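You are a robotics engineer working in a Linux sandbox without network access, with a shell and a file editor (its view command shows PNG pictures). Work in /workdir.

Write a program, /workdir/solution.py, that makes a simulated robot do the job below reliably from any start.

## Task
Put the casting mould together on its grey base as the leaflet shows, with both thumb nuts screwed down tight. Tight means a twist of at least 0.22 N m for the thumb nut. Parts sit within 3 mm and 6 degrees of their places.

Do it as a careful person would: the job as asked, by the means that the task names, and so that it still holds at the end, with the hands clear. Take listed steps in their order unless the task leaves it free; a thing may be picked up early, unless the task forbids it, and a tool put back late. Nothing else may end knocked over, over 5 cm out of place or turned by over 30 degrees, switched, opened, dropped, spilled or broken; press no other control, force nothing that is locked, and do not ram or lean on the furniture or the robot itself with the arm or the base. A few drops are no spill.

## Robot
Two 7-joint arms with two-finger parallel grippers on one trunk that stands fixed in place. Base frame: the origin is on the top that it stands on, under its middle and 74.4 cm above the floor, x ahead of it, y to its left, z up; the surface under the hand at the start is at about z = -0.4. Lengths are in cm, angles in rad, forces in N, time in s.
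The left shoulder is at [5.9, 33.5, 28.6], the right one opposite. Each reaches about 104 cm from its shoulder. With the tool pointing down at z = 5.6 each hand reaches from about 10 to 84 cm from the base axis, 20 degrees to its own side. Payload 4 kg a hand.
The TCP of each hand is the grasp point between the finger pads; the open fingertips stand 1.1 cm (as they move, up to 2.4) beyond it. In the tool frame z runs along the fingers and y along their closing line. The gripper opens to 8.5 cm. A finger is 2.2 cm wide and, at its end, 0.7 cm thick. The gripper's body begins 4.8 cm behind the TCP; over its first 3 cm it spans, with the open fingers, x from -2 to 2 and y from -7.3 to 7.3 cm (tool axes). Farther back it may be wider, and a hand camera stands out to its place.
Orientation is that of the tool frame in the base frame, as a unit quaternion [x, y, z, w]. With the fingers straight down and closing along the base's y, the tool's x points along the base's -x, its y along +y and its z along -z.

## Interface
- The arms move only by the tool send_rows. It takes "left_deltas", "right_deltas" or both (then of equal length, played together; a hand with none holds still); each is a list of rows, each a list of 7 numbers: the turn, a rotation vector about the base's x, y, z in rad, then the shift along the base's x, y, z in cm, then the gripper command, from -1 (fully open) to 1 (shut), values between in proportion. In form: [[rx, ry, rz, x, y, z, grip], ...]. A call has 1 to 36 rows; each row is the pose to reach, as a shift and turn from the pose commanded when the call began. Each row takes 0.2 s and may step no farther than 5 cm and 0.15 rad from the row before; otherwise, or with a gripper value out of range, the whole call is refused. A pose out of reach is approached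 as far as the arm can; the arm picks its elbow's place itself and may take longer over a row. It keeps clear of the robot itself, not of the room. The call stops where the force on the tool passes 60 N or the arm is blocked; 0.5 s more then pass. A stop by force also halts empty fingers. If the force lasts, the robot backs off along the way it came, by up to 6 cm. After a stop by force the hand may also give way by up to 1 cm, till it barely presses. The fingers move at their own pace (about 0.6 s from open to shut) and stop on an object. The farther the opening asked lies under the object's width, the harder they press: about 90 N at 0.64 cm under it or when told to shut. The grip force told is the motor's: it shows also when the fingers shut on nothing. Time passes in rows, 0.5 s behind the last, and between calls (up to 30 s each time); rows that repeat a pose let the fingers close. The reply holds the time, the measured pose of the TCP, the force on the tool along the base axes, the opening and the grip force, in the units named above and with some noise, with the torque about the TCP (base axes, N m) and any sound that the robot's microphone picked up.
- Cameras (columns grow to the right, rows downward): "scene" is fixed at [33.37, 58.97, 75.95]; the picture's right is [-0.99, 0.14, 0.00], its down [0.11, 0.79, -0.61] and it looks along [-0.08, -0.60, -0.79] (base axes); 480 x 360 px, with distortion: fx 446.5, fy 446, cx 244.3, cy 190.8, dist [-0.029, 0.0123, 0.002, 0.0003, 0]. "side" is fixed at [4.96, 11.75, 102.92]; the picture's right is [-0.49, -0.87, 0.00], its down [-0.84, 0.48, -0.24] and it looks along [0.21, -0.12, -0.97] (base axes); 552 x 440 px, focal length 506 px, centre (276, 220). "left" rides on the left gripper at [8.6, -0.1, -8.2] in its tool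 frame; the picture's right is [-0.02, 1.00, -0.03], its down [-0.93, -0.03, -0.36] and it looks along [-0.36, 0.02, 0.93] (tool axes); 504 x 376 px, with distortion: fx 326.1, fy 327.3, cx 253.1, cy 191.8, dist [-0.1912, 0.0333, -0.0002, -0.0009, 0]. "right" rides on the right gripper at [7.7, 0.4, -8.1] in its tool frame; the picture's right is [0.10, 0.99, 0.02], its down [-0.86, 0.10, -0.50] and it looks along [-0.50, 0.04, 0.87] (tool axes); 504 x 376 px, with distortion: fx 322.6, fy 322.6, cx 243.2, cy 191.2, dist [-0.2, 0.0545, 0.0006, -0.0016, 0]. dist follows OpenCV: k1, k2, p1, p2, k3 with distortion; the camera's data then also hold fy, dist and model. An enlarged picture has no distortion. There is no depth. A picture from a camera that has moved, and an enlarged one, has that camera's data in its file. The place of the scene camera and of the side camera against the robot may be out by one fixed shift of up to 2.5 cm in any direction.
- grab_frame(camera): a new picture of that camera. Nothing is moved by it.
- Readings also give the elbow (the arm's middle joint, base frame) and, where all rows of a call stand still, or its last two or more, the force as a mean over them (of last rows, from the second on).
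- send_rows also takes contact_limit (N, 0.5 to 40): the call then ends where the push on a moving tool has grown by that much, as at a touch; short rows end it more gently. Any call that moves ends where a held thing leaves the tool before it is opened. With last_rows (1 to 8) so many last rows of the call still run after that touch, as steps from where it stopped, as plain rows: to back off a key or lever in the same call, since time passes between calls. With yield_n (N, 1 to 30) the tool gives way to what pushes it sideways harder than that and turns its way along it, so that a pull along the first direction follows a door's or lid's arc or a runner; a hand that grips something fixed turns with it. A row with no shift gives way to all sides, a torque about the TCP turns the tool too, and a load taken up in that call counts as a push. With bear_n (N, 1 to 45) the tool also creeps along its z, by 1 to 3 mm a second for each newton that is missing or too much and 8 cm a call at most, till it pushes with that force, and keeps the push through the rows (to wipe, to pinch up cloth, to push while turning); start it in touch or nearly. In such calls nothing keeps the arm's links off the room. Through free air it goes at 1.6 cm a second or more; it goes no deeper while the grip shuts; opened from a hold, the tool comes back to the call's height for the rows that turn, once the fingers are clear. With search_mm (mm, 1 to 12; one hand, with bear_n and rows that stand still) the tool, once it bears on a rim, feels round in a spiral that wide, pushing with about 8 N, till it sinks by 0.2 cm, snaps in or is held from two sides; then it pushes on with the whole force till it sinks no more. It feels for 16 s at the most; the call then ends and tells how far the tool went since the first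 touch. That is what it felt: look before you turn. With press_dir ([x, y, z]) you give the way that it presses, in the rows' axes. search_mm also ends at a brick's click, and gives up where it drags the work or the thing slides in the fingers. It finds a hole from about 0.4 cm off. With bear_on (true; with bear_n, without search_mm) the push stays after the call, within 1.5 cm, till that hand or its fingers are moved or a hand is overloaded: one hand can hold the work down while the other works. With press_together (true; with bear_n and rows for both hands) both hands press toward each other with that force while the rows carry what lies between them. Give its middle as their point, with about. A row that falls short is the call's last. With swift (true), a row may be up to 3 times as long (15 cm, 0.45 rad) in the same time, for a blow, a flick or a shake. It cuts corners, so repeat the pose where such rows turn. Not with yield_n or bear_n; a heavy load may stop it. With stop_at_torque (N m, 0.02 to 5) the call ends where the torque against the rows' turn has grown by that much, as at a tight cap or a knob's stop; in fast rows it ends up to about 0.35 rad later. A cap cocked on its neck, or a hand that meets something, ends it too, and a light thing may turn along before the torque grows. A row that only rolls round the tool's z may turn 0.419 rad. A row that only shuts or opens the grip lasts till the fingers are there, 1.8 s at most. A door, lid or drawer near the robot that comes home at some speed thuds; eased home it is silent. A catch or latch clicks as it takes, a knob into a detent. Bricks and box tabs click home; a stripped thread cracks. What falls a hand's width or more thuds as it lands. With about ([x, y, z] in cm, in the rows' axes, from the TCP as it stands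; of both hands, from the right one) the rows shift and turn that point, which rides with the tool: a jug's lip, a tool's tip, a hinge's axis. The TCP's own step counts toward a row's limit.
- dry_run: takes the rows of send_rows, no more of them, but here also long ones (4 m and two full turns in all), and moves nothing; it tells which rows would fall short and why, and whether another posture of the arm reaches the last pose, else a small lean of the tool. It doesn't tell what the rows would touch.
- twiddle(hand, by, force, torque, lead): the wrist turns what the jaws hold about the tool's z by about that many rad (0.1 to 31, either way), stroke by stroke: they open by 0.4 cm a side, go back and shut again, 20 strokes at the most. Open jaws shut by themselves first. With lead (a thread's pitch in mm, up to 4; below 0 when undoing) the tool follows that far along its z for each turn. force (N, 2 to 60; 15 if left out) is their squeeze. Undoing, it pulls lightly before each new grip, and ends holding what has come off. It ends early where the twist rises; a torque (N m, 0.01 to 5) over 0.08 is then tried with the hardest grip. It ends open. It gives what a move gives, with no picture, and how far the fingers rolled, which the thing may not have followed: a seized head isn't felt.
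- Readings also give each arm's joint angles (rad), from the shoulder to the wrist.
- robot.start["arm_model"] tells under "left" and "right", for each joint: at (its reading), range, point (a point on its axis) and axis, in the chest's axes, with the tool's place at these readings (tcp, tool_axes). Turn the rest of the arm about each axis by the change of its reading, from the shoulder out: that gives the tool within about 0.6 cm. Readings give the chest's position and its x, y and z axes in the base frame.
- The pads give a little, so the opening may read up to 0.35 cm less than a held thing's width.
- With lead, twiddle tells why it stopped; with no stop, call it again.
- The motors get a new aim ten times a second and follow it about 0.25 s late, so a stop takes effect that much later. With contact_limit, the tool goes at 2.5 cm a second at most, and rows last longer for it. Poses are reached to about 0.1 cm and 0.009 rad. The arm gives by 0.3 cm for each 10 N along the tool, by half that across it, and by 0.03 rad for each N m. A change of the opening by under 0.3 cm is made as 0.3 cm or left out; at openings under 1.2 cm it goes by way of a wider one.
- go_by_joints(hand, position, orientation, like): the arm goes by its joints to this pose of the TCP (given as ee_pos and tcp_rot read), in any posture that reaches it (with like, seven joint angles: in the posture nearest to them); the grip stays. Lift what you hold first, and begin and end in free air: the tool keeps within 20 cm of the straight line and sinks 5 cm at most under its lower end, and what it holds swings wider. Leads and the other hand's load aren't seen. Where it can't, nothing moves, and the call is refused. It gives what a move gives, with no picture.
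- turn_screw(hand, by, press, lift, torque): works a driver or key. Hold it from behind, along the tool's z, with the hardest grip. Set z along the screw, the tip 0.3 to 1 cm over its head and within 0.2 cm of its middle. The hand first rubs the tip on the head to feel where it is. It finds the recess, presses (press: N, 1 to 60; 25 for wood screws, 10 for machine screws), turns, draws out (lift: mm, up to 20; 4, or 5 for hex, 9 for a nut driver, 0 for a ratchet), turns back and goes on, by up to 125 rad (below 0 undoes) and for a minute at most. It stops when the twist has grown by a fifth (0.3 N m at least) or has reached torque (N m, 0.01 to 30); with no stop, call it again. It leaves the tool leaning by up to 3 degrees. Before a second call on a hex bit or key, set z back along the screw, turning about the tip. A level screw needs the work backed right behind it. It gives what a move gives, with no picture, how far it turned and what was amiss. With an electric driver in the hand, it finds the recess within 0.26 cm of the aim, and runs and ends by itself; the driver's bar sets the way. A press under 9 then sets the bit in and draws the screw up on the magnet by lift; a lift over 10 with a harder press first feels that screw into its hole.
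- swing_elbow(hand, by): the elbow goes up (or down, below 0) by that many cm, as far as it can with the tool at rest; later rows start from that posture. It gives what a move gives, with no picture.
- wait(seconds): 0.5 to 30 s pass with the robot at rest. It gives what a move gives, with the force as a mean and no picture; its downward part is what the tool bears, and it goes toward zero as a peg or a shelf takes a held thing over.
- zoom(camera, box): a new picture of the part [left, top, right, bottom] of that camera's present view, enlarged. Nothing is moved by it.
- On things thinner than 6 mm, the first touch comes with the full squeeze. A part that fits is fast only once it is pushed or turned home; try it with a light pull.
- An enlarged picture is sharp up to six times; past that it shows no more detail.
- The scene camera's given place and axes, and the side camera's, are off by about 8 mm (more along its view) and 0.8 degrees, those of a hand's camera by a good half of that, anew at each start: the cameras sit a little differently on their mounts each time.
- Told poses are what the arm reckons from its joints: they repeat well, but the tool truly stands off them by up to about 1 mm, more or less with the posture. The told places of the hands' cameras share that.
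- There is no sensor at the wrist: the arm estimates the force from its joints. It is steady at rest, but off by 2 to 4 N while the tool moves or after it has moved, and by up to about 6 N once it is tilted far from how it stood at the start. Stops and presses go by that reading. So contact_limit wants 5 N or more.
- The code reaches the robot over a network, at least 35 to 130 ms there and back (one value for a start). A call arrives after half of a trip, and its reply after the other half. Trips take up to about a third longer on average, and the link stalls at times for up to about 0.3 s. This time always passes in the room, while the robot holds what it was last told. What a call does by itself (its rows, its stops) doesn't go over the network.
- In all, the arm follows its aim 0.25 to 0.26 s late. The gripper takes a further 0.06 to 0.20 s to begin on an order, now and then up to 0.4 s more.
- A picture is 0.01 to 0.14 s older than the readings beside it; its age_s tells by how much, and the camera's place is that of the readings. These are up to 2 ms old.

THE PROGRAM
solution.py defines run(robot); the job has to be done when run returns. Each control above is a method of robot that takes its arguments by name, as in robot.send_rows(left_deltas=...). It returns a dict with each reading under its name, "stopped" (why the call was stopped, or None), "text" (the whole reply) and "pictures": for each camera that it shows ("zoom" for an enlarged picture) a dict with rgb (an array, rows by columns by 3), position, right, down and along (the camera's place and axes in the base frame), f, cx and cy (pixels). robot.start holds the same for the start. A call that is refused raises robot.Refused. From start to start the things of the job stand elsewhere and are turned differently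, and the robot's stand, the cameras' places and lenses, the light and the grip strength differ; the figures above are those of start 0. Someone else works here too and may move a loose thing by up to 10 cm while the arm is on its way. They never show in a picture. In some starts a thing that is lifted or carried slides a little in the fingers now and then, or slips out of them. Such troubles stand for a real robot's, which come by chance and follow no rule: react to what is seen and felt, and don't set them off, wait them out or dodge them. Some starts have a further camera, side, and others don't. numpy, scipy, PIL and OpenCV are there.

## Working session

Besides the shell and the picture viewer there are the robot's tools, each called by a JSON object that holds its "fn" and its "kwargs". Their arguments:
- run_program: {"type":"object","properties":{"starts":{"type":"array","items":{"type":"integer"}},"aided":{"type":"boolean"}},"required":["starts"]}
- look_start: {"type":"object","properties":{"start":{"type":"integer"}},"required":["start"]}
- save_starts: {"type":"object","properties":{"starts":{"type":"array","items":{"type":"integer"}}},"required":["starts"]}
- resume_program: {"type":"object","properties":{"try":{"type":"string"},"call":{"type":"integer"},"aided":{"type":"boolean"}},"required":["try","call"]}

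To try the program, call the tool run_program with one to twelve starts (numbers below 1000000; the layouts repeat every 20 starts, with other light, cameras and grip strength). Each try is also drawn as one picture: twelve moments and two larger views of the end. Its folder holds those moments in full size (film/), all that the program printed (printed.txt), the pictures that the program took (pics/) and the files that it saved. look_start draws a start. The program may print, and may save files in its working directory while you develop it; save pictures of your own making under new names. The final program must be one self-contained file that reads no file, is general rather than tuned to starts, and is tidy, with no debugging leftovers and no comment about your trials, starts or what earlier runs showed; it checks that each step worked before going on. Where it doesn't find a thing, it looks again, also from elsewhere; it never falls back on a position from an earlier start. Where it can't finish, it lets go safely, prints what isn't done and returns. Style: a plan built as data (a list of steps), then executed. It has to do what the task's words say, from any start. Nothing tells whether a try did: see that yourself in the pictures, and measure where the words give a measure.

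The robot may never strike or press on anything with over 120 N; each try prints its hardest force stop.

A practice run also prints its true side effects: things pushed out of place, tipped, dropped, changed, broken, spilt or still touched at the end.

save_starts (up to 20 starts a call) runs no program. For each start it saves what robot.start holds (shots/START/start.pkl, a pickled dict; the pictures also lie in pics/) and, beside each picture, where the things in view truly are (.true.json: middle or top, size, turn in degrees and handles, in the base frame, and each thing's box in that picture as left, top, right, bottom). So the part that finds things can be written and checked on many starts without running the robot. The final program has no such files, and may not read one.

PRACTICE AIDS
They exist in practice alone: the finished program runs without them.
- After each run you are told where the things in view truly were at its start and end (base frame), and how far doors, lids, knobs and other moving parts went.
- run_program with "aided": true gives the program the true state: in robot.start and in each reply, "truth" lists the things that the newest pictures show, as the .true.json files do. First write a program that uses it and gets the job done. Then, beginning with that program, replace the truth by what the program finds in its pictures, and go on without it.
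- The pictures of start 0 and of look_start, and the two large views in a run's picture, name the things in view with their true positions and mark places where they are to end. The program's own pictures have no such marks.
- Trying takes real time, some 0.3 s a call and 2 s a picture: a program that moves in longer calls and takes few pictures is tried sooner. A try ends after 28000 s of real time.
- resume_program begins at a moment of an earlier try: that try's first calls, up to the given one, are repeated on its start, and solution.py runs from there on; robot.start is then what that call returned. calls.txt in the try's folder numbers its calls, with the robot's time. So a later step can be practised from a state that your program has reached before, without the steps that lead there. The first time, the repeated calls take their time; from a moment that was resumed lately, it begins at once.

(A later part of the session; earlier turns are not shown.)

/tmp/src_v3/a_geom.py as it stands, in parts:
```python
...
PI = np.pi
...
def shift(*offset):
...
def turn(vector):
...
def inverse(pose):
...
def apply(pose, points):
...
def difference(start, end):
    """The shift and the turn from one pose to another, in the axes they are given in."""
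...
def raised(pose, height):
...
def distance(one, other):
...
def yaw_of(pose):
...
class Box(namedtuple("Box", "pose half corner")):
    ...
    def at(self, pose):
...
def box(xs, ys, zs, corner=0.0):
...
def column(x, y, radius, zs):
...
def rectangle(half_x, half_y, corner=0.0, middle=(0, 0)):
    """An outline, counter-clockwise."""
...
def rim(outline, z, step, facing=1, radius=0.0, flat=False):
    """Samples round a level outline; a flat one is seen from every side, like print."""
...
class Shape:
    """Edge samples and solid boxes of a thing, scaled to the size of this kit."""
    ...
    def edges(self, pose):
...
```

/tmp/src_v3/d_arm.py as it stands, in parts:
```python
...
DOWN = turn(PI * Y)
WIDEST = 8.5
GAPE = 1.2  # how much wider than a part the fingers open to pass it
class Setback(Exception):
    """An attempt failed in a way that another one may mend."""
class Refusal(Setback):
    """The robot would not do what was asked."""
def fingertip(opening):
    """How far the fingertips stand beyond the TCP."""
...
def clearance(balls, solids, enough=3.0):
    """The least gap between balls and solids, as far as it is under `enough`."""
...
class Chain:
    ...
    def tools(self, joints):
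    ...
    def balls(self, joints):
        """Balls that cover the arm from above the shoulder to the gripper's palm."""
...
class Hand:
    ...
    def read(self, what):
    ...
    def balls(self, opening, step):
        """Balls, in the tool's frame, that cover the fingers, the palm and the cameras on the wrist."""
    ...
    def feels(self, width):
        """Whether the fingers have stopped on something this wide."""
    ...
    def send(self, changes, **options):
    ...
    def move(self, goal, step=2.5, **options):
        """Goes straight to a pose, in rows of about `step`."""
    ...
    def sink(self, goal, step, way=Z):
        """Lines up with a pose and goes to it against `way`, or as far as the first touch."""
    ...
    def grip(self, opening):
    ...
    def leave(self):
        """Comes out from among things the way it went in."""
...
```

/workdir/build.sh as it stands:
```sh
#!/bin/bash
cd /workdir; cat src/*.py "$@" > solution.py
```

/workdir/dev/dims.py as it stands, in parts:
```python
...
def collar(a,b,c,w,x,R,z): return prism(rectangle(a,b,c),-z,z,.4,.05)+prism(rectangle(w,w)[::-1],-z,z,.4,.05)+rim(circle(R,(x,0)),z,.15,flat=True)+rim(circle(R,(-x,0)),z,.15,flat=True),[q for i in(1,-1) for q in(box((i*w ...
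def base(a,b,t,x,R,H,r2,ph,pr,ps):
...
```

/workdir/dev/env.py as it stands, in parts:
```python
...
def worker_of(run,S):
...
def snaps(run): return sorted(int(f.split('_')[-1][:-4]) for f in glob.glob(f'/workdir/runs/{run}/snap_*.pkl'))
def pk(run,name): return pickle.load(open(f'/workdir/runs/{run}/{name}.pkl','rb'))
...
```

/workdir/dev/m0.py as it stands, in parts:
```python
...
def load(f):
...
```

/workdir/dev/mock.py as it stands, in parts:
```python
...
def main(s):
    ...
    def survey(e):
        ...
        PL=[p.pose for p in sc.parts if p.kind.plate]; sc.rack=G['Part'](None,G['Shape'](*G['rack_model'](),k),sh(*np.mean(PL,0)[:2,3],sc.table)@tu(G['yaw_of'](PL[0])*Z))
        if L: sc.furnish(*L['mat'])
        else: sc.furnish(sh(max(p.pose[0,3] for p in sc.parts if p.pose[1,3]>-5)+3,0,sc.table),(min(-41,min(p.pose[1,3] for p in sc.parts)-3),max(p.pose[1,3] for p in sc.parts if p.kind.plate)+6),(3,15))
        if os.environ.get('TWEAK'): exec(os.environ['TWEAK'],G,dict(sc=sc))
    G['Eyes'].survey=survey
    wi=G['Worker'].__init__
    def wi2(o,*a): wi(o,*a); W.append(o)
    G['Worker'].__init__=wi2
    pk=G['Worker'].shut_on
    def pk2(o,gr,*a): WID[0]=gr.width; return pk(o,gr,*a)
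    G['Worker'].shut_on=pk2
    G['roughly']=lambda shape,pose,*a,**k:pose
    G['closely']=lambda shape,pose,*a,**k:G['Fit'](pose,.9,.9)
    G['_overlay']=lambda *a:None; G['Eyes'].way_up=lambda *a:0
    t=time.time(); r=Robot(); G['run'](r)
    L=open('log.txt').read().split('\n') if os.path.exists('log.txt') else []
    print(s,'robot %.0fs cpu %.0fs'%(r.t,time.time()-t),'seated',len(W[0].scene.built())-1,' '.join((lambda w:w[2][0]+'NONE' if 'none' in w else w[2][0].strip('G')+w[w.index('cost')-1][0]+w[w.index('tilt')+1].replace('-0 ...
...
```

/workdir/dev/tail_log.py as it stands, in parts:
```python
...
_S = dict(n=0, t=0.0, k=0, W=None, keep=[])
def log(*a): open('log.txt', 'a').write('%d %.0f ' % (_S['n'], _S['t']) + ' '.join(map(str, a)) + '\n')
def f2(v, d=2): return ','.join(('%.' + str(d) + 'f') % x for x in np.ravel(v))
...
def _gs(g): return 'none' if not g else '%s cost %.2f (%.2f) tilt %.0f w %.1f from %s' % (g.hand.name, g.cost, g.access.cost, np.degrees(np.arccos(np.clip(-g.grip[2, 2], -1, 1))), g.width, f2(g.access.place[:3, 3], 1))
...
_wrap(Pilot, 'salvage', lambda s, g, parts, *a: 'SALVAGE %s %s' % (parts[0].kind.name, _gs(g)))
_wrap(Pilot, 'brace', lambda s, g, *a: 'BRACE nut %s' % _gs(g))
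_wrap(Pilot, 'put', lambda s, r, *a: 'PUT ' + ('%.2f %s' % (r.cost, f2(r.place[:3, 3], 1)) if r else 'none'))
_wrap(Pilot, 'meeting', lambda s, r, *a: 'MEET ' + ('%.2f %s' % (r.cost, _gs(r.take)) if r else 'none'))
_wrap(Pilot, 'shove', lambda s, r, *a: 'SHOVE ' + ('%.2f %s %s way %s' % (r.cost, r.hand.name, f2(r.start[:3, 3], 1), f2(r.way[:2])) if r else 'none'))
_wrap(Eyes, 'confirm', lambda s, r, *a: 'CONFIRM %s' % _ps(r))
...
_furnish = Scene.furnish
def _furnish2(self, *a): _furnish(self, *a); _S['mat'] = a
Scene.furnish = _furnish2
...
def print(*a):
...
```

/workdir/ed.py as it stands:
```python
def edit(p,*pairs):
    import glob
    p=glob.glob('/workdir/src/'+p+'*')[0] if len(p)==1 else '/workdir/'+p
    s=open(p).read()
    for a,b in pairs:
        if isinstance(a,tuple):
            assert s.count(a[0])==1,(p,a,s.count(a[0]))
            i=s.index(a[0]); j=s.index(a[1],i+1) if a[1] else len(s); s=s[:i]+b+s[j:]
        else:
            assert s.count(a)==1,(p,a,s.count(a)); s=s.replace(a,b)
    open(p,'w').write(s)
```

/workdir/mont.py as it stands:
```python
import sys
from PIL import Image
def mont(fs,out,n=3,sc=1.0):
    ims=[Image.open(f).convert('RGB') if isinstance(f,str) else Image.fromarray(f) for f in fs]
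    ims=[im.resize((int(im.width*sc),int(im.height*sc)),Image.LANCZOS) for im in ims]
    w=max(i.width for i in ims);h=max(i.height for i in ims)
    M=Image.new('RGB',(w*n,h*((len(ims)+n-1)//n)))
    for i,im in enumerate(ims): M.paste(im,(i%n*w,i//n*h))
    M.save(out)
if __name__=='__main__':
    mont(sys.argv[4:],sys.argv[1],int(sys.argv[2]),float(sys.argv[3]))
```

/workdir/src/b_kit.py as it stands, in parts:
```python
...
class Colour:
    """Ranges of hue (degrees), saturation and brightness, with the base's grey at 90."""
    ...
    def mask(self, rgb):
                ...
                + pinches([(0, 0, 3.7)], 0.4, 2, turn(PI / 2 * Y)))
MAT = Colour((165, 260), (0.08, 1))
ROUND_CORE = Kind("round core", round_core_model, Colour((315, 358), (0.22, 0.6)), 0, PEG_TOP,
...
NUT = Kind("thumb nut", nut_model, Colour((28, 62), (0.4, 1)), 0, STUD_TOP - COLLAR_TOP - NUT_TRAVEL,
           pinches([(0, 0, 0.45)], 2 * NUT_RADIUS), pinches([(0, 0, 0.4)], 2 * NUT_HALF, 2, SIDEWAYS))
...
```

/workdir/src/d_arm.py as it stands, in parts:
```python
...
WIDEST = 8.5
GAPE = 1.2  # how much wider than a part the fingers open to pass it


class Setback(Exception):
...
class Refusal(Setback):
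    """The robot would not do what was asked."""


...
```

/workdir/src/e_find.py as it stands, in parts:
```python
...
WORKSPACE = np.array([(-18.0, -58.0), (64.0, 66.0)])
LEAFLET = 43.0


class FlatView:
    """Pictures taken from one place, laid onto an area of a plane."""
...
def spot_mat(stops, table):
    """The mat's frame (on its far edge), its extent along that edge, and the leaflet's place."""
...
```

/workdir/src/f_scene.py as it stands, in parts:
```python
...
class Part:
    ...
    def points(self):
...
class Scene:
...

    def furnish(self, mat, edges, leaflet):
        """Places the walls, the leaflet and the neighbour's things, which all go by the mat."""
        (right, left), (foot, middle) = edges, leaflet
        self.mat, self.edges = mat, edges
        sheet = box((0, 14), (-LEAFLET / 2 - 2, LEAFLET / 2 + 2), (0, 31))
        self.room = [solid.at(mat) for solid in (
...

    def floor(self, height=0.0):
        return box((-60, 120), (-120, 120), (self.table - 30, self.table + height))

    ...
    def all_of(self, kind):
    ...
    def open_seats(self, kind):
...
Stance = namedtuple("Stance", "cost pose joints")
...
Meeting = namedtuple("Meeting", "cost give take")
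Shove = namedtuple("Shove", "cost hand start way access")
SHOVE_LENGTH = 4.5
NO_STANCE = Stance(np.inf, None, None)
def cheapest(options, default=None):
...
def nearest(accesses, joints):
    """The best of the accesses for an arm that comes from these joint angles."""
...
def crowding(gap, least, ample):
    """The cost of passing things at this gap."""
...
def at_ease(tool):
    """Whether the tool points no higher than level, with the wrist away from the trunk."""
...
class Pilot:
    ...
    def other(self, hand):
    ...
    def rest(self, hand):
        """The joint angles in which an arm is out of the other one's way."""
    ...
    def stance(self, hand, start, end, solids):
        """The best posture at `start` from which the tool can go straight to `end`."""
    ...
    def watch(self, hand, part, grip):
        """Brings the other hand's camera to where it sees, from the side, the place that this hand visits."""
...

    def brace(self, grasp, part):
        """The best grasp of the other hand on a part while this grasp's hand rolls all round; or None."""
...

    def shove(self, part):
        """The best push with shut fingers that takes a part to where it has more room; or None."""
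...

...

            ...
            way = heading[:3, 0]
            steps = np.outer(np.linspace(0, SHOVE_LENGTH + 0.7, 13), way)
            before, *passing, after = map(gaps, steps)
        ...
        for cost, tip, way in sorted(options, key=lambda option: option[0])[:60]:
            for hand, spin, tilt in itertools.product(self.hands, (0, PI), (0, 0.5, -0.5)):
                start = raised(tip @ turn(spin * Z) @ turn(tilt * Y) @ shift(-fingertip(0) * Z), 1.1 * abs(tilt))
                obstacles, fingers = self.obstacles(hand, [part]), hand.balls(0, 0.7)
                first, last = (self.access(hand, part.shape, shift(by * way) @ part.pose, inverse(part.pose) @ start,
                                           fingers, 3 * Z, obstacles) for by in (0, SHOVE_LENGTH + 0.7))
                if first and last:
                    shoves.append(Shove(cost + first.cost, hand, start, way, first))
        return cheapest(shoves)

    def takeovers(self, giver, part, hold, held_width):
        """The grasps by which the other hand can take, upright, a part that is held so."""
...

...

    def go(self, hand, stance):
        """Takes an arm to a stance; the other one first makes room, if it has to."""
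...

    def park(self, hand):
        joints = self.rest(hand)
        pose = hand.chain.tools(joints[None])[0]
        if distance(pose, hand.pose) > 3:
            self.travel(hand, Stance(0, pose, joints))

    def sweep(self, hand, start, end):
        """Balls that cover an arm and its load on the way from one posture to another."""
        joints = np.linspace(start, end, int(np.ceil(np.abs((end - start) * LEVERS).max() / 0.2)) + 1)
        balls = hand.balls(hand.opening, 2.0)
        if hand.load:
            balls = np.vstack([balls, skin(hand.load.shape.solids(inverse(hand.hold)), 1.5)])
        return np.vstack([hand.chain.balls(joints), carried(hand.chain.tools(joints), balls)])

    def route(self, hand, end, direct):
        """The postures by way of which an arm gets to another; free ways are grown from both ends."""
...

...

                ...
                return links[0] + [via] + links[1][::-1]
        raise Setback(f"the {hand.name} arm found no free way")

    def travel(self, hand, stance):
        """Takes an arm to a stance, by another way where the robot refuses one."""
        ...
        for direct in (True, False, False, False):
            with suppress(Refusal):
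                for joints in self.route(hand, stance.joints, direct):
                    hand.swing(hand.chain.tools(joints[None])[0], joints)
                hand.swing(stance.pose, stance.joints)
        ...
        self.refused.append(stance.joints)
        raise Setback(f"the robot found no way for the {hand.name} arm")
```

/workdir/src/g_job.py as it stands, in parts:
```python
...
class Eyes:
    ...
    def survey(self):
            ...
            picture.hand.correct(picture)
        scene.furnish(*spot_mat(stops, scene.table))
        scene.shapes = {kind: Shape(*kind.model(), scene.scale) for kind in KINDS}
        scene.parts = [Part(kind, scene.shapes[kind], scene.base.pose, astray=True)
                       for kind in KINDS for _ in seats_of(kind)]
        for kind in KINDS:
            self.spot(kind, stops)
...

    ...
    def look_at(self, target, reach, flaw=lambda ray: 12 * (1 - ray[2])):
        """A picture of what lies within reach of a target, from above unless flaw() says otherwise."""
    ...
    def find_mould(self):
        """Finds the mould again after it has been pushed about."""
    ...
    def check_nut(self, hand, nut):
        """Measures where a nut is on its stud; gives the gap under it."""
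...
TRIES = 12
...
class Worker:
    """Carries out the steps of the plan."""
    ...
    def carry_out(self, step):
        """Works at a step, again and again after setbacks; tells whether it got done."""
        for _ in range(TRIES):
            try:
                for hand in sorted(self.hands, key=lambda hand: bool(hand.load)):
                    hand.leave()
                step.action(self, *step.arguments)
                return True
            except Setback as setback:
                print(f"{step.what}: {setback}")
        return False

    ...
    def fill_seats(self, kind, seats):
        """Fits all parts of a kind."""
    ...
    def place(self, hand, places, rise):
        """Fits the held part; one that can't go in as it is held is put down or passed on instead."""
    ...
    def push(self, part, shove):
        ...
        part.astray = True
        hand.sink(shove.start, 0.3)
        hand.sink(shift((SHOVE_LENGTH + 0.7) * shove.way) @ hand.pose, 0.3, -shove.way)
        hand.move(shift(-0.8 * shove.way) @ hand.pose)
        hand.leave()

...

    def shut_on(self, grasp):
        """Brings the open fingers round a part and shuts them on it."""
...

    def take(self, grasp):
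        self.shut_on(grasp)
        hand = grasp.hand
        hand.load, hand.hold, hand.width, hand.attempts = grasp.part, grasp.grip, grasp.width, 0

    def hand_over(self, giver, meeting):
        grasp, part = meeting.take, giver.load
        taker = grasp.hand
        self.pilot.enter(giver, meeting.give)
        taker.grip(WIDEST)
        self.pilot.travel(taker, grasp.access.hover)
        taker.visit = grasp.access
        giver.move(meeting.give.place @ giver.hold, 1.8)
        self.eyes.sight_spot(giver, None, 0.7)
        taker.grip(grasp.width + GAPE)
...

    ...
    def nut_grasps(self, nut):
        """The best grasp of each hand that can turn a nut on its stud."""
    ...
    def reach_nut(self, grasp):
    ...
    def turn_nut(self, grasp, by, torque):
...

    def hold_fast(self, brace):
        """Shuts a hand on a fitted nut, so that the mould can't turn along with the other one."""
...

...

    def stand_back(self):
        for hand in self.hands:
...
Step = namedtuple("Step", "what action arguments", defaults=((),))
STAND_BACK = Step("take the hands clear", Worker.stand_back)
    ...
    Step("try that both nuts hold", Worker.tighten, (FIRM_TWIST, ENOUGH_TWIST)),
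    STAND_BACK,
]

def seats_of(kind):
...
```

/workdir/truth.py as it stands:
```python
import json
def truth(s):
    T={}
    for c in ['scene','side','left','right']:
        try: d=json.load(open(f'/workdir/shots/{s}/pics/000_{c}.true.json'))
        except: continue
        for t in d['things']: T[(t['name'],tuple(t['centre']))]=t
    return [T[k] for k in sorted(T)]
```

View /workdir/v/a.png

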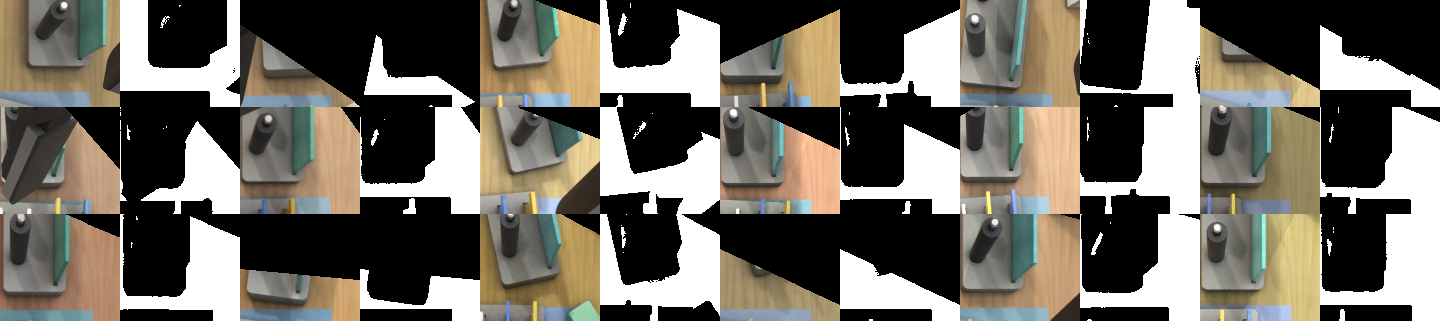

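```bash
cd /workdir && cat > /tmp/e2.py <<'EOF'
from ed import edit
edit('b', ('''MAT = Colour((165, 260), (0.08, 1))''', '''MAT, WOOD = Colour((165, 260), (0.08, 1)), Colour((5, 65), (0.24, 1))'''))
edit('d', ('''GAPE = 1.2  # how much wider than a part the fingers open to pass it
''', '''GAPE = 1.2  # how much wider than a part the fingers open to pass it
SHUT_TIPS = Shape(rim(rectangle(1.1, 0.75), 0, 0.2), [box((-1.1, 1.1), (-0.75, 0.75), (-0.6, 0))])
'''), ('"""The robot would not do what was asked."""', '"""A move could not be made as it was asked for."""'))
open('src/e_find.py','a').write('''

def spot_neighbour(picture, corner):
    """Where the neighbour's stand begins, from the mat's corner: bare table shows up to there."""
    view = FlatView([picture], raised(corner, 2), 0.2, [(-7, NEIGHBOUR[1]), (NEIGHBOUR[0], 12)])
    taken = cv2.morphologyEx(np.uint8(~WOOD.mask(view.rgb)), cv2.MORPH_OPEN, np.ones((5, 5)))
    taken[-35:, :15] = 1
    _, labels = cv2.connectedComponents(taken)
    x, y, _ = apply(inverse(corner), view.points[labels == labels[-1, 0]]).T
    return x.max(), y.min()
''')
edit('e', ('LEAFLET = 43.0\n', 'LEAFLET = 43.0  # its width\nNEIGHBOUR = (0.0, 1.2)  # how near the neighbour\'s things may come to the mat\'s far left corner\n'))
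edit('f',
 (('''    def furnish(self, mat, edges, leaflet):''', '''    def floor('''), '''    def furnish(self, mat, edges, leaflet, neighbour=NEIGHBOUR):
        """Places the walls, the leaflet and the neighbour's things, which all go by the mat."""
        (right, left), (foot, middle), (far, near) = edges, leaflet, neighbour
        self.mat, self.edges, self.leaflet = mat, edges, leaflet
        sheet = box((0, 14), (-LEAFLET / 2 - 2, LEAFLET / 2 + 2), (0, 31))
        walls = [box((-120, 60), (right - 40, right - 3.2), (-80, 150)), box((23, 60), (-90, 120), (-80, 150))]
        things = [box(xs, (left + y, left + 60), (0, height)) for xs, y, height in (
            ((-16, far), near + 1, 11.5), ((-16, far), near, 2.5), ((-22, -15), NEIGHBOUR[1], 2.5),
            ((-42, -22), NEIGHBOUR[1], 6), ((0, 23), 13, 31))]
        self.room = [b.at(mat) for b in (*walls, *things, sheet.at(shift(foot - 0.5, middle, 0) @ turn(0.42 * Y)))]

'''),
 ('Shove = namedtuple("Shove", "cost hand start way access")', 'Shove = namedtuple("Shove", "cost hand way access")'),
 (('''    def brace(self, grasp, part):''', '''    def shove(self, part):'''), '''    def poke(self, hand, tip, rise, solids):
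        """How a hand gets the tip of its shut fingers to a pose, or just over it; or None."""
        tip = raised(tip, np.abs(tip[2, :2]) @ SHUT_TIPS.half[:2])
        return self.access(hand, SHUT_TIPS, tip, shift(-fingertip(0) * Z), hand.balls(0, 0.7), rise, solids)

    def brace(self, grasp):
        """How the other hand can press on a corner of the base while this grasp's hand rolls all round; or None."""
        scene, body, helper = self.scene, grasp.hand.body(), self.other(grasp.hand)
        x, y, z = (grasp.part.pose @ grasp.grip)[:3, 3]
        arm = self.arm(grasp.hand, grasp.access.hover.joints)
        solids = scene.solids() + arm + [column(x, y, max(np.hypot(*body.T[:2]) + body[:, 3]) + 1, (z + 4, z + 24))]
        accesses = []
        for corner, heading, tilt, roll in itertools.product(rectangle(8.3, 5.9) * scene.scale, (-0.8, 0, 0.8),
                                                             (0.6, 0.9), np.arange(4) * PI / 2):
            outward = turn((np.arctan2(*np.sign(corner[::-1])) + heading) * Z)
            tip = scene.base.pose @ shift(*corner, 0.4) @ outward @ turn(tilt * Y) @ turn(roll * Z) @ DOWN
            if (access := self.poke(helper, tip, -5 * tip[:3, 2], solids)) and at_ease(access.hover.pose):
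                joints = access.hover.joints
                cost = (2 * crowding(clearance(helper.chain.balls(joints), arm, 12), 1, 12)
                        + abs(joints[0] - self.rest(helper)[0]))
                accesses.append(access._replace(cost=access.cost + cost))
        return nearest(accesses, helper.joints)

'''),
 (('''            for hand, spin, tilt in itertools.product(self.hands, (0, PI), (0, 0.5, -0.5)):''', '''    def takeovers('''),
  '''            for hand, spin, tilt in itertools.product(self.hands, (0, PI), (0, 0.5, -0.5)):
                start, obstacles = tip @ turn(spin * Z) @ turn(tilt * Y), self.obstacles(hand, [part])
                access = cost < np.inf and self.poke(hand, start, 3 * Z, obstacles + part.solids())
                if access and self.poke(hand, shift(SHOVE_LENGTH * way) @ start, 3 * Z, obstacles):
                    shoves.append(Shove(cost + access.cost, hand, way, access))
        return cheapest(shoves)

'''),
 ("SHOVE_LENGTH = 4.5", "SHOVE_LENGTH = 5.2"), ("np.linspace(0, SHOVE_LENGTH + 0.7, 13)", "np.linspace(0, SHOVE_LENGTH, 13)"),
 (('''    def park(self, hand):''', '''    def sweep('''), '''    def park(self, hand):
        """Takes an arm to its rest; the other one goes first if it bars the way."""
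        try:
            self.retire(hand)
        except Refusal:
            self.retire(self.other(hand))
            self.retire(hand)

    def retire(self, hand):
        joints = self.rest(hand)
        pose = hand.chain.tools(joints[None])[0]
        if distance(pose, hand.pose) > 3:
            self.travel(hand, Stance(0, pose, joints))

'''),
 ('''raise Setback(f"the {hand.name} arm found no free way")''', '''raise Refusal(f"the {hand.name} arm found no free way")'''),
 ('''            with suppress(Refusal):
                for joints in self.route(hand, stance.joints, direct):
''', '''            vias = self.route(hand, stance.joints, direct)
            with suppress(Refusal):
                for joints in vias:
'''),
 ('''raise Setback(f"the robot found no way for the {hand.name} arm")''', '''raise Refusal(f"the robot found no way for the {hand.name} arm")'''),
 ('''    def go(self, hand, stance):''', '''    def join(self, hand, access):
        """Takes a hand to the hover of an access beside the other hand, which stays."""
        self.tried.append(access.gate)
        self.travel(hand, access.hover)
        hand.visit = access

    def go(self, hand, stance):'''))
edit('g',
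 ('''        scene.furnish(*spot_mat(stops, scene.table))
''', '''        scene.furnish(*spot_mat(stops, scene.table))
        corner = scene.mat @ shift(scene.edges[1] * Y)
        if picture := self.look_at(apply(corner, np.array([-3, 7, 2])), 9):
            scene.furnish(scene.mat, scene.edges, scene.leaflet, spot_neighbour(picture, corner))
'''),
 ('''                step.action(self, *step.arguments)
                return True
            except Setback as setback:
                print(f"{step.what}: {setback}")
''', '''                for hand in self.hands if isinstance(last, Refusal) else ():
                    self.pilot.park(hand)
                step.action(self, *step.arguments)
                return True
            except Setback as setback:
                print(f"{step.what}: {setback}")
                last = setback
'''),
 ('''        for _ in range(TRIES):
''', '''        last = None
        for _ in range(TRIES):
'''),
 ('''        hand.sink(shove.start, 0.3)
        hand.sink(shift((SHOVE_LENGTH + 0.7) * shove.way) @ hand.pose, 0.3, -shove.way)
''', '''        hand.sink(shove.access.place @ shift(-fingertip(0) * Z), 0.3)
        hand.sink(shift(SHOVE_LENGTH * shove.way) @ hand.pose, 0.3, -shove.way)
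'''),
 ('''        self.pilot.travel(taker, grasp.access.hover)
        taker.visit = grasp.access
''', '''        self.pilot.join(taker, grasp.access)
'''),
 (('''    def shut_on(self, grasp):''', '''    def hand_over('''), '''    def take(self, grasp):
        """Brings the open fingers round a part and shuts them on it."""
        hand, part = grasp.hand, grasp.part
        goal = part.pose @ grasp.grip
        hand.sink(goal, 0.3, grasp.access.way)
        if distance(hand.pose, goal) > 0.45:
            raise Setback(f"the fingers met something on the way to a {part.kind.name}")
        hand.grip(0)
        if not hand.feels(grasp.width):
            hand.asked = min(max(grasp.width, hand.opening) + GAPE, WIDEST)
            raise Setback(f"the fingers missed a {part.kind.name}")
        hand.load, hand.hold, hand.width, hand.attempts = part, grasp.grip, grasp.width, 0

'''),
 (('''    def hold_fast(self, brace):''', '''    def stand_back('''), '''    def hold_down(self, hand, access):
        """Presses shut fingers on the base, so that the mould can't turn along with a nut."""
        hand.grip(0)
        self.pilot.join(hand, access)
        hand.move(access.gate, 1.5)
        hand.sink(access.place @ shift(-fingertip(0) * Z), 0.3, access.way)
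        hand.sink(raised(hand.pose, -1.2), 0.12)
        hand.send(np.zeros((8, 6)), bear_n=HOLDING_FORCE, press_dir=[0, 0, -1], bear_on=True)

    def tighten(self, *torques):
        """Turns each nut till it holds against the first of the torques that the fingers don't slip under."""
        self.fill_seats(NUT, seats_of(NUT))
        for nut in self.scene.all_of(NUT):
            pairs = [(grasp, self.pilot.brace(grasp)) for grasp in self.nut_grasps(nut)]
            grasp, brace = min(pairs, key=lambda pair: sum(each.cost if each else 50 for each in pair))
            hand, helper, planned = grasp.hand, self.pilot.other(grasp.hand), self.scene.base.pose
            self.reach_nut(grasp)
            self.eyes.check_nut(hand, nut)
            if distance(planned, self.scene.base.pose) > 0.5:
                raise Setback("the mould has moved")
            if brace:
                self.hold_down(helper, brace)
            held = any(self.turn_nut(grasp, 8, torque) for torque in (torques if brace else torques[-1:]))
            hand.leave()
            helper.leave()
            if not held:
                raise Setback("a thumb nut is not tight yet")

    def check_nuts(self):
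        """Looks whether the nuts have come to rest on the collar."""
        for nut in self.scene.all_of(NUT):
            grasp = cheapest(self.nut_grasps(nut))
            self.reach_nut(grasp)
            self.pilot.watch(grasp.hand, nut, grasp.grip)
            if self.eyes.check_nut(grasp.hand, nut) > 0.2:
                raise Setback("a thumb nut is stuck above the collar")

'''),
 ('''    STAND_BACK,
]''', '''    Step("see that both nuts are down on the collar", Worker.check_nuts),
    STAND_BACK,
]'''))
edit('dev/mock.py', ("pk=G['Worker'].shut_on", "pk=G['Worker'].take"), ("G['Worker'].shut_on=pk2", """G['Worker'].take=pk2
    hd=G['Worker'].hold_down
    def hd2(o,*a): WID[0]=0; return hd(o,*a)
    G['Worker'].hold_down=hd2
    if os.environ.get('NUTS'):
        def survey2(e):
            survey(e); sc=e.scene
            for p in sc.parts: p.seat=sc.open_seats(p.kind)[0]; p.pose=sc.base.pose@p.seat
        G['Eyes'].survey=survey2"""))
edit('dev/tail_log.py', ("'BRACE nut %s' % _gs(g))", "'BRACE nut ' + ('%s cost %.2f tilt %.0f at %s' % (s.other(a[0].hand).name, g.cost, np.degrees(np.arccos(-g.place[2, 2])), f2(g.place[:3, 3], 1)) if g else 'none'))"),
 ("f2(r.start[:3, 3], 1)", "f2(r.access.place[:3, 3], 1)"),
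 ("def _furnish2(self, *a): _furnish(self, *a); _S['mat'] = a", "def _furnish2(self, *a): _furnish(self, *a); _S['mat'] = a; log('FURNISH', *map(f2, a[1:]))"))
EOF
PYTHONPATH=. python3 /tmp/e2.py && python3 - <<'EOF'
import pickle
L=pickle.load(open('/workdir/dev/layouts/14.pkl','rb')); L['mat']=(*L['mat'][:3],(-2,3.5)); pickle.dump(L,open('/workdir/dev/layouts/14.pkl','wb'))
EOF
./build.sh dev/tail_log.py && (timeout 570 python3 dev/mock.py 14; NUTS=1 timeout 450 python3 dev/mock.py 1 3 12 &  NUTS=1 timeout 450 python3 dev/mock.py 9 17 5; wait) 2>&1 | grep -v "^The mould" | cut -c1-400
```

```text
EXC  -1], bear_on=True)
                                       ^^^^^^^^^^^^^
NameError: name 'HOLDING_FORCE' is not defined

14 robot 977s cpu 28s seated 17 r0:1.9 l15:2.8 r0:0.6 r0:0.7 r0:0.7 l0:0.8 r0:0.9 r0:1.0 r0:1.1 r15:1.4 r15:1.7 r30:4.6 r15:1.6 l0:1.2 r0:2.0 r0:1.9 GNONE r15:1.1 r0:0.2 BNONE BNONE Bl34:3.7
EXC  -1], bear_on=True)
                                       ^^^^^^^^^^^^^
NameError: name 'HOLDING_FORCE' is not defined

1 robot 328s cpu 3s seated 17 BNONE Bl34:3.5
EXC  -1], bear_on=True)
                                       ^^^^^^^^^^^^^
NameError: name 'HOLDING_FORCE' is not defined

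9 robot 330s cpu 3s seated 17 BNONE Bl34:3.7
EXC  -1], bear_on=True)
                                       ^^^^^^^^^^^^^
NameError: name 'HOLDING_FORCE' is not defined

3 robot 371s cpu 5s seated 17 BNONE Bl34:3.5
EXC  -1], bear_on=True)
                                       ^^^^^^^^^^^^^
NameError: name 'HOLDING_FORCE' is not defined

17 robot 366s cpu 5s seated 17 BNONE BNONE Br52:3.3 Bl52:3.8
EXC  -1], bear_on=True)
                                       ^^^^^^^^^^^^^
NameError: name 'HOLDING_FORCE' is not defined

12 robot 327s cpu 3s seated 17 BNONE Bl34:3.9
EXC  -1], bear_on=True)
                                       ^^^^^^^^^^^^^
NameError: name 'HOLDING_FORCE' is not defined

5 robot 378s cpu 4s seated 17 BNONE Bl52:3.7
```

```bash
cd /workdir && PYTHONPATH=. python3 -c "
from ed import edit
edit('g',('TRIES = 12\n','TRIES = 12\nHOLDING_FORCE = 20\n'))" && cat > dev/brace_test.py <<'EOF'
exec(open('/workdir/dev/env.py').read())
RUNS=['018_start%d'%s for s in (0,1,2,3,4,6)]+['021_start%d'%s for s in (5,7,8,9,10,11)]+['024_start%d'%s for s in (12,13,14,16,17,18)]
for run in RUNS[int(sys.argv[1])::2]:
    S=pk(run,'snap_%d'%snaps(run)[0]); w=worker_of(run,S); sc=w.scene
    for p in sc.parts: p.astray=False; p.seat=sc.open_seats(p.kind)[0]; p.pose=raised(sc.base.pose@p.seat,-.75*(p.kind is NUT))
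    out=[]; t=time.time()
    for nut in sc.all_of(NUT):
        o='(%.0f,%.0f)'%tuple(nut.pose[:2,3])
        for g in w.nut_grasps(nut):
            b=w.pilot.brace(g); o+=' %s%.1f+'%(g.hand.name[0],g.cost)+('%.1f@%.0f,%.0f w%.0f,%.0f,%.0f'%(b.cost,*b.place[:2,3],*apply(b.place,-32*Z)) if b else '--')
        out.append(o)
    print(run[4:],' | '.join(out),'%.1fs'%(time.time()-t))
EOF
python3 dev/brace_test.py 0 > /tmp/o0 & python3 dev/brace_test.py 1 > /tmp/o1; wait; cat /tmp/o0 /tmp/o1
```

```text
start0 (28,17) l1.7+3.2@37,-1 w51,-12,29 r1.3+-- | (30,-1) l1.2+-- r1.3+3.9@35,18 w53,20,29 3.7s
start2 (28,17) l1.5+3.5@38,-1 w40,-26,22 r1.1+-- | (30,-1) l1.0+-- r1.0+4.0@35,19 w46,33,29 3.5s
start4 (26,17) l1.2+3.2@36,-3 w49,-15,29 r0.5+-- | (28,-3) l0.6+-- r0.5+4.2@34,19 w45,33,29 3.6s
start5 (23,25) r0.5+-- | (22,5) l0.5+-- r0.5+3.9@31,25 w44,38,30 3.3s
start8 (29,16) l0.7+3.0@36,-6 w49,-19,29 r0.5+-- | (29,-4) l0.4+-- r0.4+4.0@37,17 w50,29,29 3.4s
start10 (24,20) l2.8+-- r1.1+-- | (6,18) r1.9+4.2@24,27 w40,47,23 3.6s
start12 (25,21) l1.8+4.1@33,1 w47,-11,29 r0.8+-- | (26,2) l0.9+-- r0.7+4.1@33,22 w32,48,23 3.7s
start14 (24,21) r0.8+-- | (28,2) l0.8+-- r0.8+3.9@31,24 w41,39,29 2.9s
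start17 (16,11) l1.8+3.3@34,2 w50,-17,23 r1.1+4.0@36,16 w38,41,23 | (34,9) l1.0+-- r1.0+-- 3.8s
start1 (25,28) r1.0+-- | (28,9) l0.9+-- r0.9+3.7@32,30 w27,54,22 3.5s
start3 (25,31) r1.0+-- | (27,11) l0.7+-- r0.7+3.6@33,32 w44,46,29 3.4s
start6 (27,25) l2.2+3.2@36,6 w50,-5,30 r1.0+-- | (29,6) l1.0+-- r1.0+3.8@34,26 w30,51,23 4.0s
start7 (30,16) l0.9+3.3@40,-4 w53,-16,29 r0.7+-- | (32,-4) l0.8+-- r0.7+4.1@38,17 w54,36,22 3.5s
start9 (21,21) r1.2+-- | (24,4) l1.1+-- r1.1+3.7@28,23 w46,26,30 3.0s
start11 (30,20) l1.7+3.2@37,2 w50,-11,29 r1.3+-- | (30,2) l1.2+-- r1.3+3.8@37,21 w36,46,22 3.7s
start13 (24,23) r0.8+-- | (25,4) l0.8+-- r0.8+5.0@32,25 w44,38,29 3.2s
start16 (28,27) l1.7+3.0@35,7 w53,7,29 r0.9+-- | (28,8) l0.8+-- r0.8+3.9@36,28 w49,40,29 3.8s
start18 (26,17) l1.3+2.8@34,-3 w52,-3,29 r0.8+10.4@19,-3 w1,-21,23 | (26,-3) l0.7+-- r0.7+4.1@34,18 w47,30,29 3.5s
```

```bash
cd /workdir && cat > dev/t2.py <<'EOF'
exec(open('/workdir/dev/env.py').read())
for run,ni,ci in (('018_start3',0,(33,32)),('024_start13',0,(32,25)),('018_start1',0,(32,30))):
    S=pk(run,'snap_%d'%snaps(run)[0]); w=worker_of(run,S); sc=scene=w.scene; self=w.pilot
    for p in sc.parts: p.astray=False; p.seat=sc.open_seats(p.kind)[0]; p.pose=raised(sc.base.pose@p.seat,-.75*(p.kind is NUT))
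    nut=sc.all_of(NUT)[ni]; grasp=w.nut_grasps(nut)[0]; body=grasp.hand.body(); helper=w.hands[0]
    x, y, z = (grasp.part.pose @ grasp.grip)[:3, 3]
    G=dict(S=sc.stand,R=sc.room[:-1],L=sc.room[-1:],T=sc.things(),A=self.arm(grasp.hand, grasp.access.hover.joints),E=[column(x, y, max(np.hypot(*body.T[:2]) + body[:, 3]) + .5, (z + 5.5, z + 24))])
    corner=min(rectangle(8.3, 5.9) * scene.scale,key=lambda c:np.linalg.norm(apply(sc.base.pose,np.r_[c,0])[:2]-ci))
    print(run)
    for tilt,heading in itertools.product((.8,1.08),(-1.2,-.8,-.4,0,.4,.8,1.2)):
        o=[]
        for roll in np.arange(4)*PI/2:
            outward = turn((np.arctan2(*np.sign(corner[::-1])) + heading) * Z)
            tip = scene.base.pose @ shift(*corner, 0.4) @ outward @ turn(tilt * Y) @ turn(roll * Z) @ DOWN
            o.append('kin' if not self.poke(helper,tip,-5*tip[:3,2],[]) else ''.join(k for k,s in G.items() if not self.poke(helper,tip,-5*tip[:3,2],s)) or 'ok')
        print(tilt,heading,apply(tip,-32*Z).round(),o)
EOF
python3 dev/t2.py
```

```text
018_start3
0.8 -1.2 [54. 25. 24.] ['LAE', 'LTAE', 'LAE', 'LTAE']
0.8 -0.8 [55. 34. 24.] ['RLAE', 'RLE', 'RLE', 'RLE']
0.8 -0.4 [53. 43. 24.] ['RLAE', 'RLE', 'RLE', 'RLE']
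0.8 0 [47. 50. 24.] ['LAE', 'LE', 'LE', 'LE']
0.8 0.4 [39. 54. 24.] ['AE', 'TE', 'E', 'TE']
0.8 0.8 [30. 55. 24.] ['AE', 'TE', 'E', 'TE']
0.8 1.2 [21. 52. 24.] ['kin', 'kin', 'kin', 'kin']
1.08 -1.2 [59. 24. 17.] ['kin', 'kin', 'kin', 'kin']
1.08 -0.8 [61. 35. 17.] ['kin', 'kin', 'kin', 'kin']
1.08 -0.4 [57. 46. 17.] ['RLAE', 'RLE', 'kin', 'RLE']
1.08 0 [50. 54. 17.] ['RLAE', 'RLT', 'kin', 'RLT']
1.08 0.4 [40. 59. 17.] ['RAE', 'RLT', 'kin', 'RT']
1.08 0.8 [29. 60. 17.] ['RE', 'RT', 'kin', 'RT']
1.08 1.2 [19. 57. 17.] ['AE', 'RTE', 'kin', 'RTE']
024_start13
0.8 -1.2 [53. 17. 25.] ['LAE', 'LTE', 'LE', 'LTE']
0.8 -0.8 [55. 26. 25.] ['RLAE', 'RLE', 'RLE', 'RLE']
0.8 -0.4 [52. 35. 25.] ['RLAE', 'RL', 'RLE', 'RL']
0.8 0 [47. 42. 25.] ['LAE', 'LE', 'LE', 'LE']
0.8 0.4 [39. 46. 25.] ['AE', 'LTE', 'E', 'TE']
0.8 0.8 [30. 48. 25.] ['AE', 'TAE', 'AE', 'TAE']
0.8 1.2 [21. 45. 25.] ['kin', 'kin', 'kin', 'kin']
1.08 -1.2 [58. 15. 18.] ['kin', 'kin', 'kin', 'kin']
1.08 -0.8 [60. 26. 18.] ['kin', 'kin', 'kin', 'kin']
1.08 -0.4 [57. 37. 18.] ['RLE', 'RL', 'kin', 'RL']
1.08 0 [50. 46. 18.] ['RLE', 'RL', 'kin', 'RL']
1.08 0.4 [41. 51. 18.] ['RLAE', 'RLT', 'kin', 'RLT']
1.08 0.8 [30. 53. 18.] ['RAE', 'RTE', 'kin', 'RTE']
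1.08 1.2 [19. 50. 18.] ['kin', 'kin', 'kin', 'kin']
018_start1
0.8 -1.2 [54. 24. 24.] ['RLAE', 'RLTAE', 'RLAE', 'RLTAE']
0.8 -0.8 [55. 33. 24.] ['RLAE', 'RLE', 'RLE', 'RLE']
0.8 -0.4 [51. 42. 24.] ['RLAE', 'RLE', 'RLE', 'RLE']
0.8 0 [45. 49. 24.] ['LAE', 'LE', 'LE', 'LE']
0.8 0.4 [37. 52. 24.] ['AE', 'TE', 'E', 'TE']
0.8 0.8 [28. 52. 24.] ['AE', 'TAE', 'AE', 'TAE']
0.8 1.2 [19. 49. 24.] ['kin', 'kin', 'kin', 'kin']
1.08 -1.2 [59. 23. 17.] ['kin', 'kin', 'kin', 'kin']
1.08 -0.8 [60. 34. 17.] ['kin', 'kin', 'kin', 'kin']
1.08 -0.4 [56. 45. 17.] ['RLE', 'RL', 'kin', 'RL']
1.08 0 [48. 53. 17.] ['RLE', 'RLT', 'kin', 'RLT']
1.08 0.4 [38. 57. 17.] ['RE', 'RLT', 'kin', 'RT']
1.08 0.8 [27. 57. 17.] ['AE', 'RTE', 'kin', 'TE']
1.08 1.2 [16. 53. 17.] ['kin', 'kin', 'kin', 'kin']
```

```bash
cd /workdir && ls runs/024_start12/ | grep snap_ | sed 's/snap_//; s/.pkl//' | sort -n | tail -14 | paste -sd' '; sed -n 603,606p runs/024_start12/calls.txt | cut -c1-120; cat > dev/tail_x.py <<'EOF'

RESUME = ('024_start12', 604)
def _probe(w):
    for k, press in ((0, 0.0), (0, 0.35), (1, 0.35), (1, 0.0)):
        nut = w.scene.all_of(NUT)[k]
        grasp = cheapest(w.nut_grasps(nut)); hand = grasp.hand
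        w.reach_nut(grasp); w.eyes.check_nut(hand, nut); y0 = yaw_of(w.scene.base.pose)
        middle = (nut.pose @ grasp.grip)[:3, 3]
        hand.sink(shift(middle) @ turn(yaw_of(hand.pose @ DOWN) * Z) @ DOWN, 0.3)
        p0 = hand.pose
        def show(tag, r=None): log('X', k, press, tag, 'd', f2(difference(p0, hand.pose)[[2, 5]], 3), 'F', f2(hand.read('contact_force'), 1), 'Tz %.2f' % hand.read('ft_torque')[2], 'q7 %.2f' % hand.joints[6], (r or {}).get('stopped') or '')
        hand.grip(0); show('shut')
        if press: hand.send(np.array([[0, 0, -press, 0, 0, 0]] * 3)); show('pressed')
        for i in range(5):
            r = hand.send(np.outer(np.arange(1, 6) * 0.02, [0, 0, 0, 0, 0, -1]), stop_at_torque=0.6); show('roll', r)
            if abs(hand.read('ft_torque')[2]) > 0.8: break
        hand.asked = grasp.width + GAPE; hand.leave()
        try: w.eyes.check_nut(hand, nut)
        except Setback: w.eyes.find_mould()
        log('X mould turned %.3f' % (yaw_of(w.scene.base.pose) - y0))
def _run(robot): _probe(Worker(robot))
EOF
./build.sh dev/tail_log.py dev/tail_x.py
```

```text
554 581 604 614 629 654 668 683 712 729 733 734 735 736
603 1489.9 s zoom
604 1490.3 s zoom
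605 1492.9 s go_by_joints
606 1493.0 s zoom
```

{"fn": "resume_program", "kwargs": {"try": "024_start12", "call": 604, "aided": true}}

```text
start 12: the program ran to its end; ended at 1617 s after 71 calls; force stops 0; side effects: none; picture: runs/025_start12/film.png
truly, at the start (base frame, cm): mould base middle [25.7, 11.7, 4.3], turned -88.0 degrees; round core middle [40.0, 19.4, 0.7], turned -126.0 degrees; corner post middle [35.2, -10.8, 2.8], turned -107.0 degrees; square core middle [7.1, -19.2, 0.7], turned -80.0 degrees; corner post middle [7.8, 4.7, 2.8], turned 118.0 degrees; square core middle [40.4, 37.0, 0.7], turned -70.0 degrees; corner post middle [42.5, -25.7, 2.8], turned 166.0 degrees; round core middle [38.2, -4.9, 0.7], turned 174.0 degrees; corner post middle [29.2, -33.9, 2.8], turned -15.0 degrees; mould wall middle [14.5, 33.8, 3.0], turned 91.0 degrees; mould wall middle [18.1, 33.8, 3.0], turned 91.0 degrees; mould wall middle [21.8, 33.9, 3.0], turned 91.0 degrees; mould wall middle [25.5, 33.9, 3.0], turned 91.0 degrees; blue divider middle [29.1, 34.0, 3.0], turned 91.0 degrees; yellow divider middle [32.8, 34.0, 3.0], turned 91.0 degrees; pouring collar middle [20.4, -14.3, 0.1], turned -102.0 degrees
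truly, at the end (base frame, cm): mould base middle [21.4, 12.6, 4.3], turned -120.0 degrees; round core middle [20.2, 16.8, 3.0], turned -110.0 degrees; corner post middle [23.7, 4.1, 3.8], turned -120.0 degrees; square core middle [25.7, 13.8, 3.0], turned -120.0 degrees; corner post middle [12.9, 10.3, 3.8], turned 60.0 degrees; square core middle [17.2, 11.4, 3.0], turned 149.0 degrees; corner post middle [29.9, 14.9, 3.8], turned 150.0 degrees; round core middle [22.6, 8.3, 3.0], turned 145.0 degrees; corner post middle [19.1, 21.1, 3.8], turned 60.0 degrees; mould wall middle [18.4, 7.1, 4.4], turned -30.0 degrees; mould wall middle [24.6, 18.0, 4.4], turned 150.0 degrees; mould wall middle [26.9, 9.5, 4.4], turned 60.0 degrees; mould wall middle [16.1, 15.7, 4.4], turned 60.0 degrees; blue divider middle [21.5, 12.6, 4.4], turned 60.0 degrees; yellow divider middle [21.4, 12.5, 4.4], turned -30.0 degrees; pouring collar middle [21.4, 12.6, 7.4], turned 60.0 degrees
```

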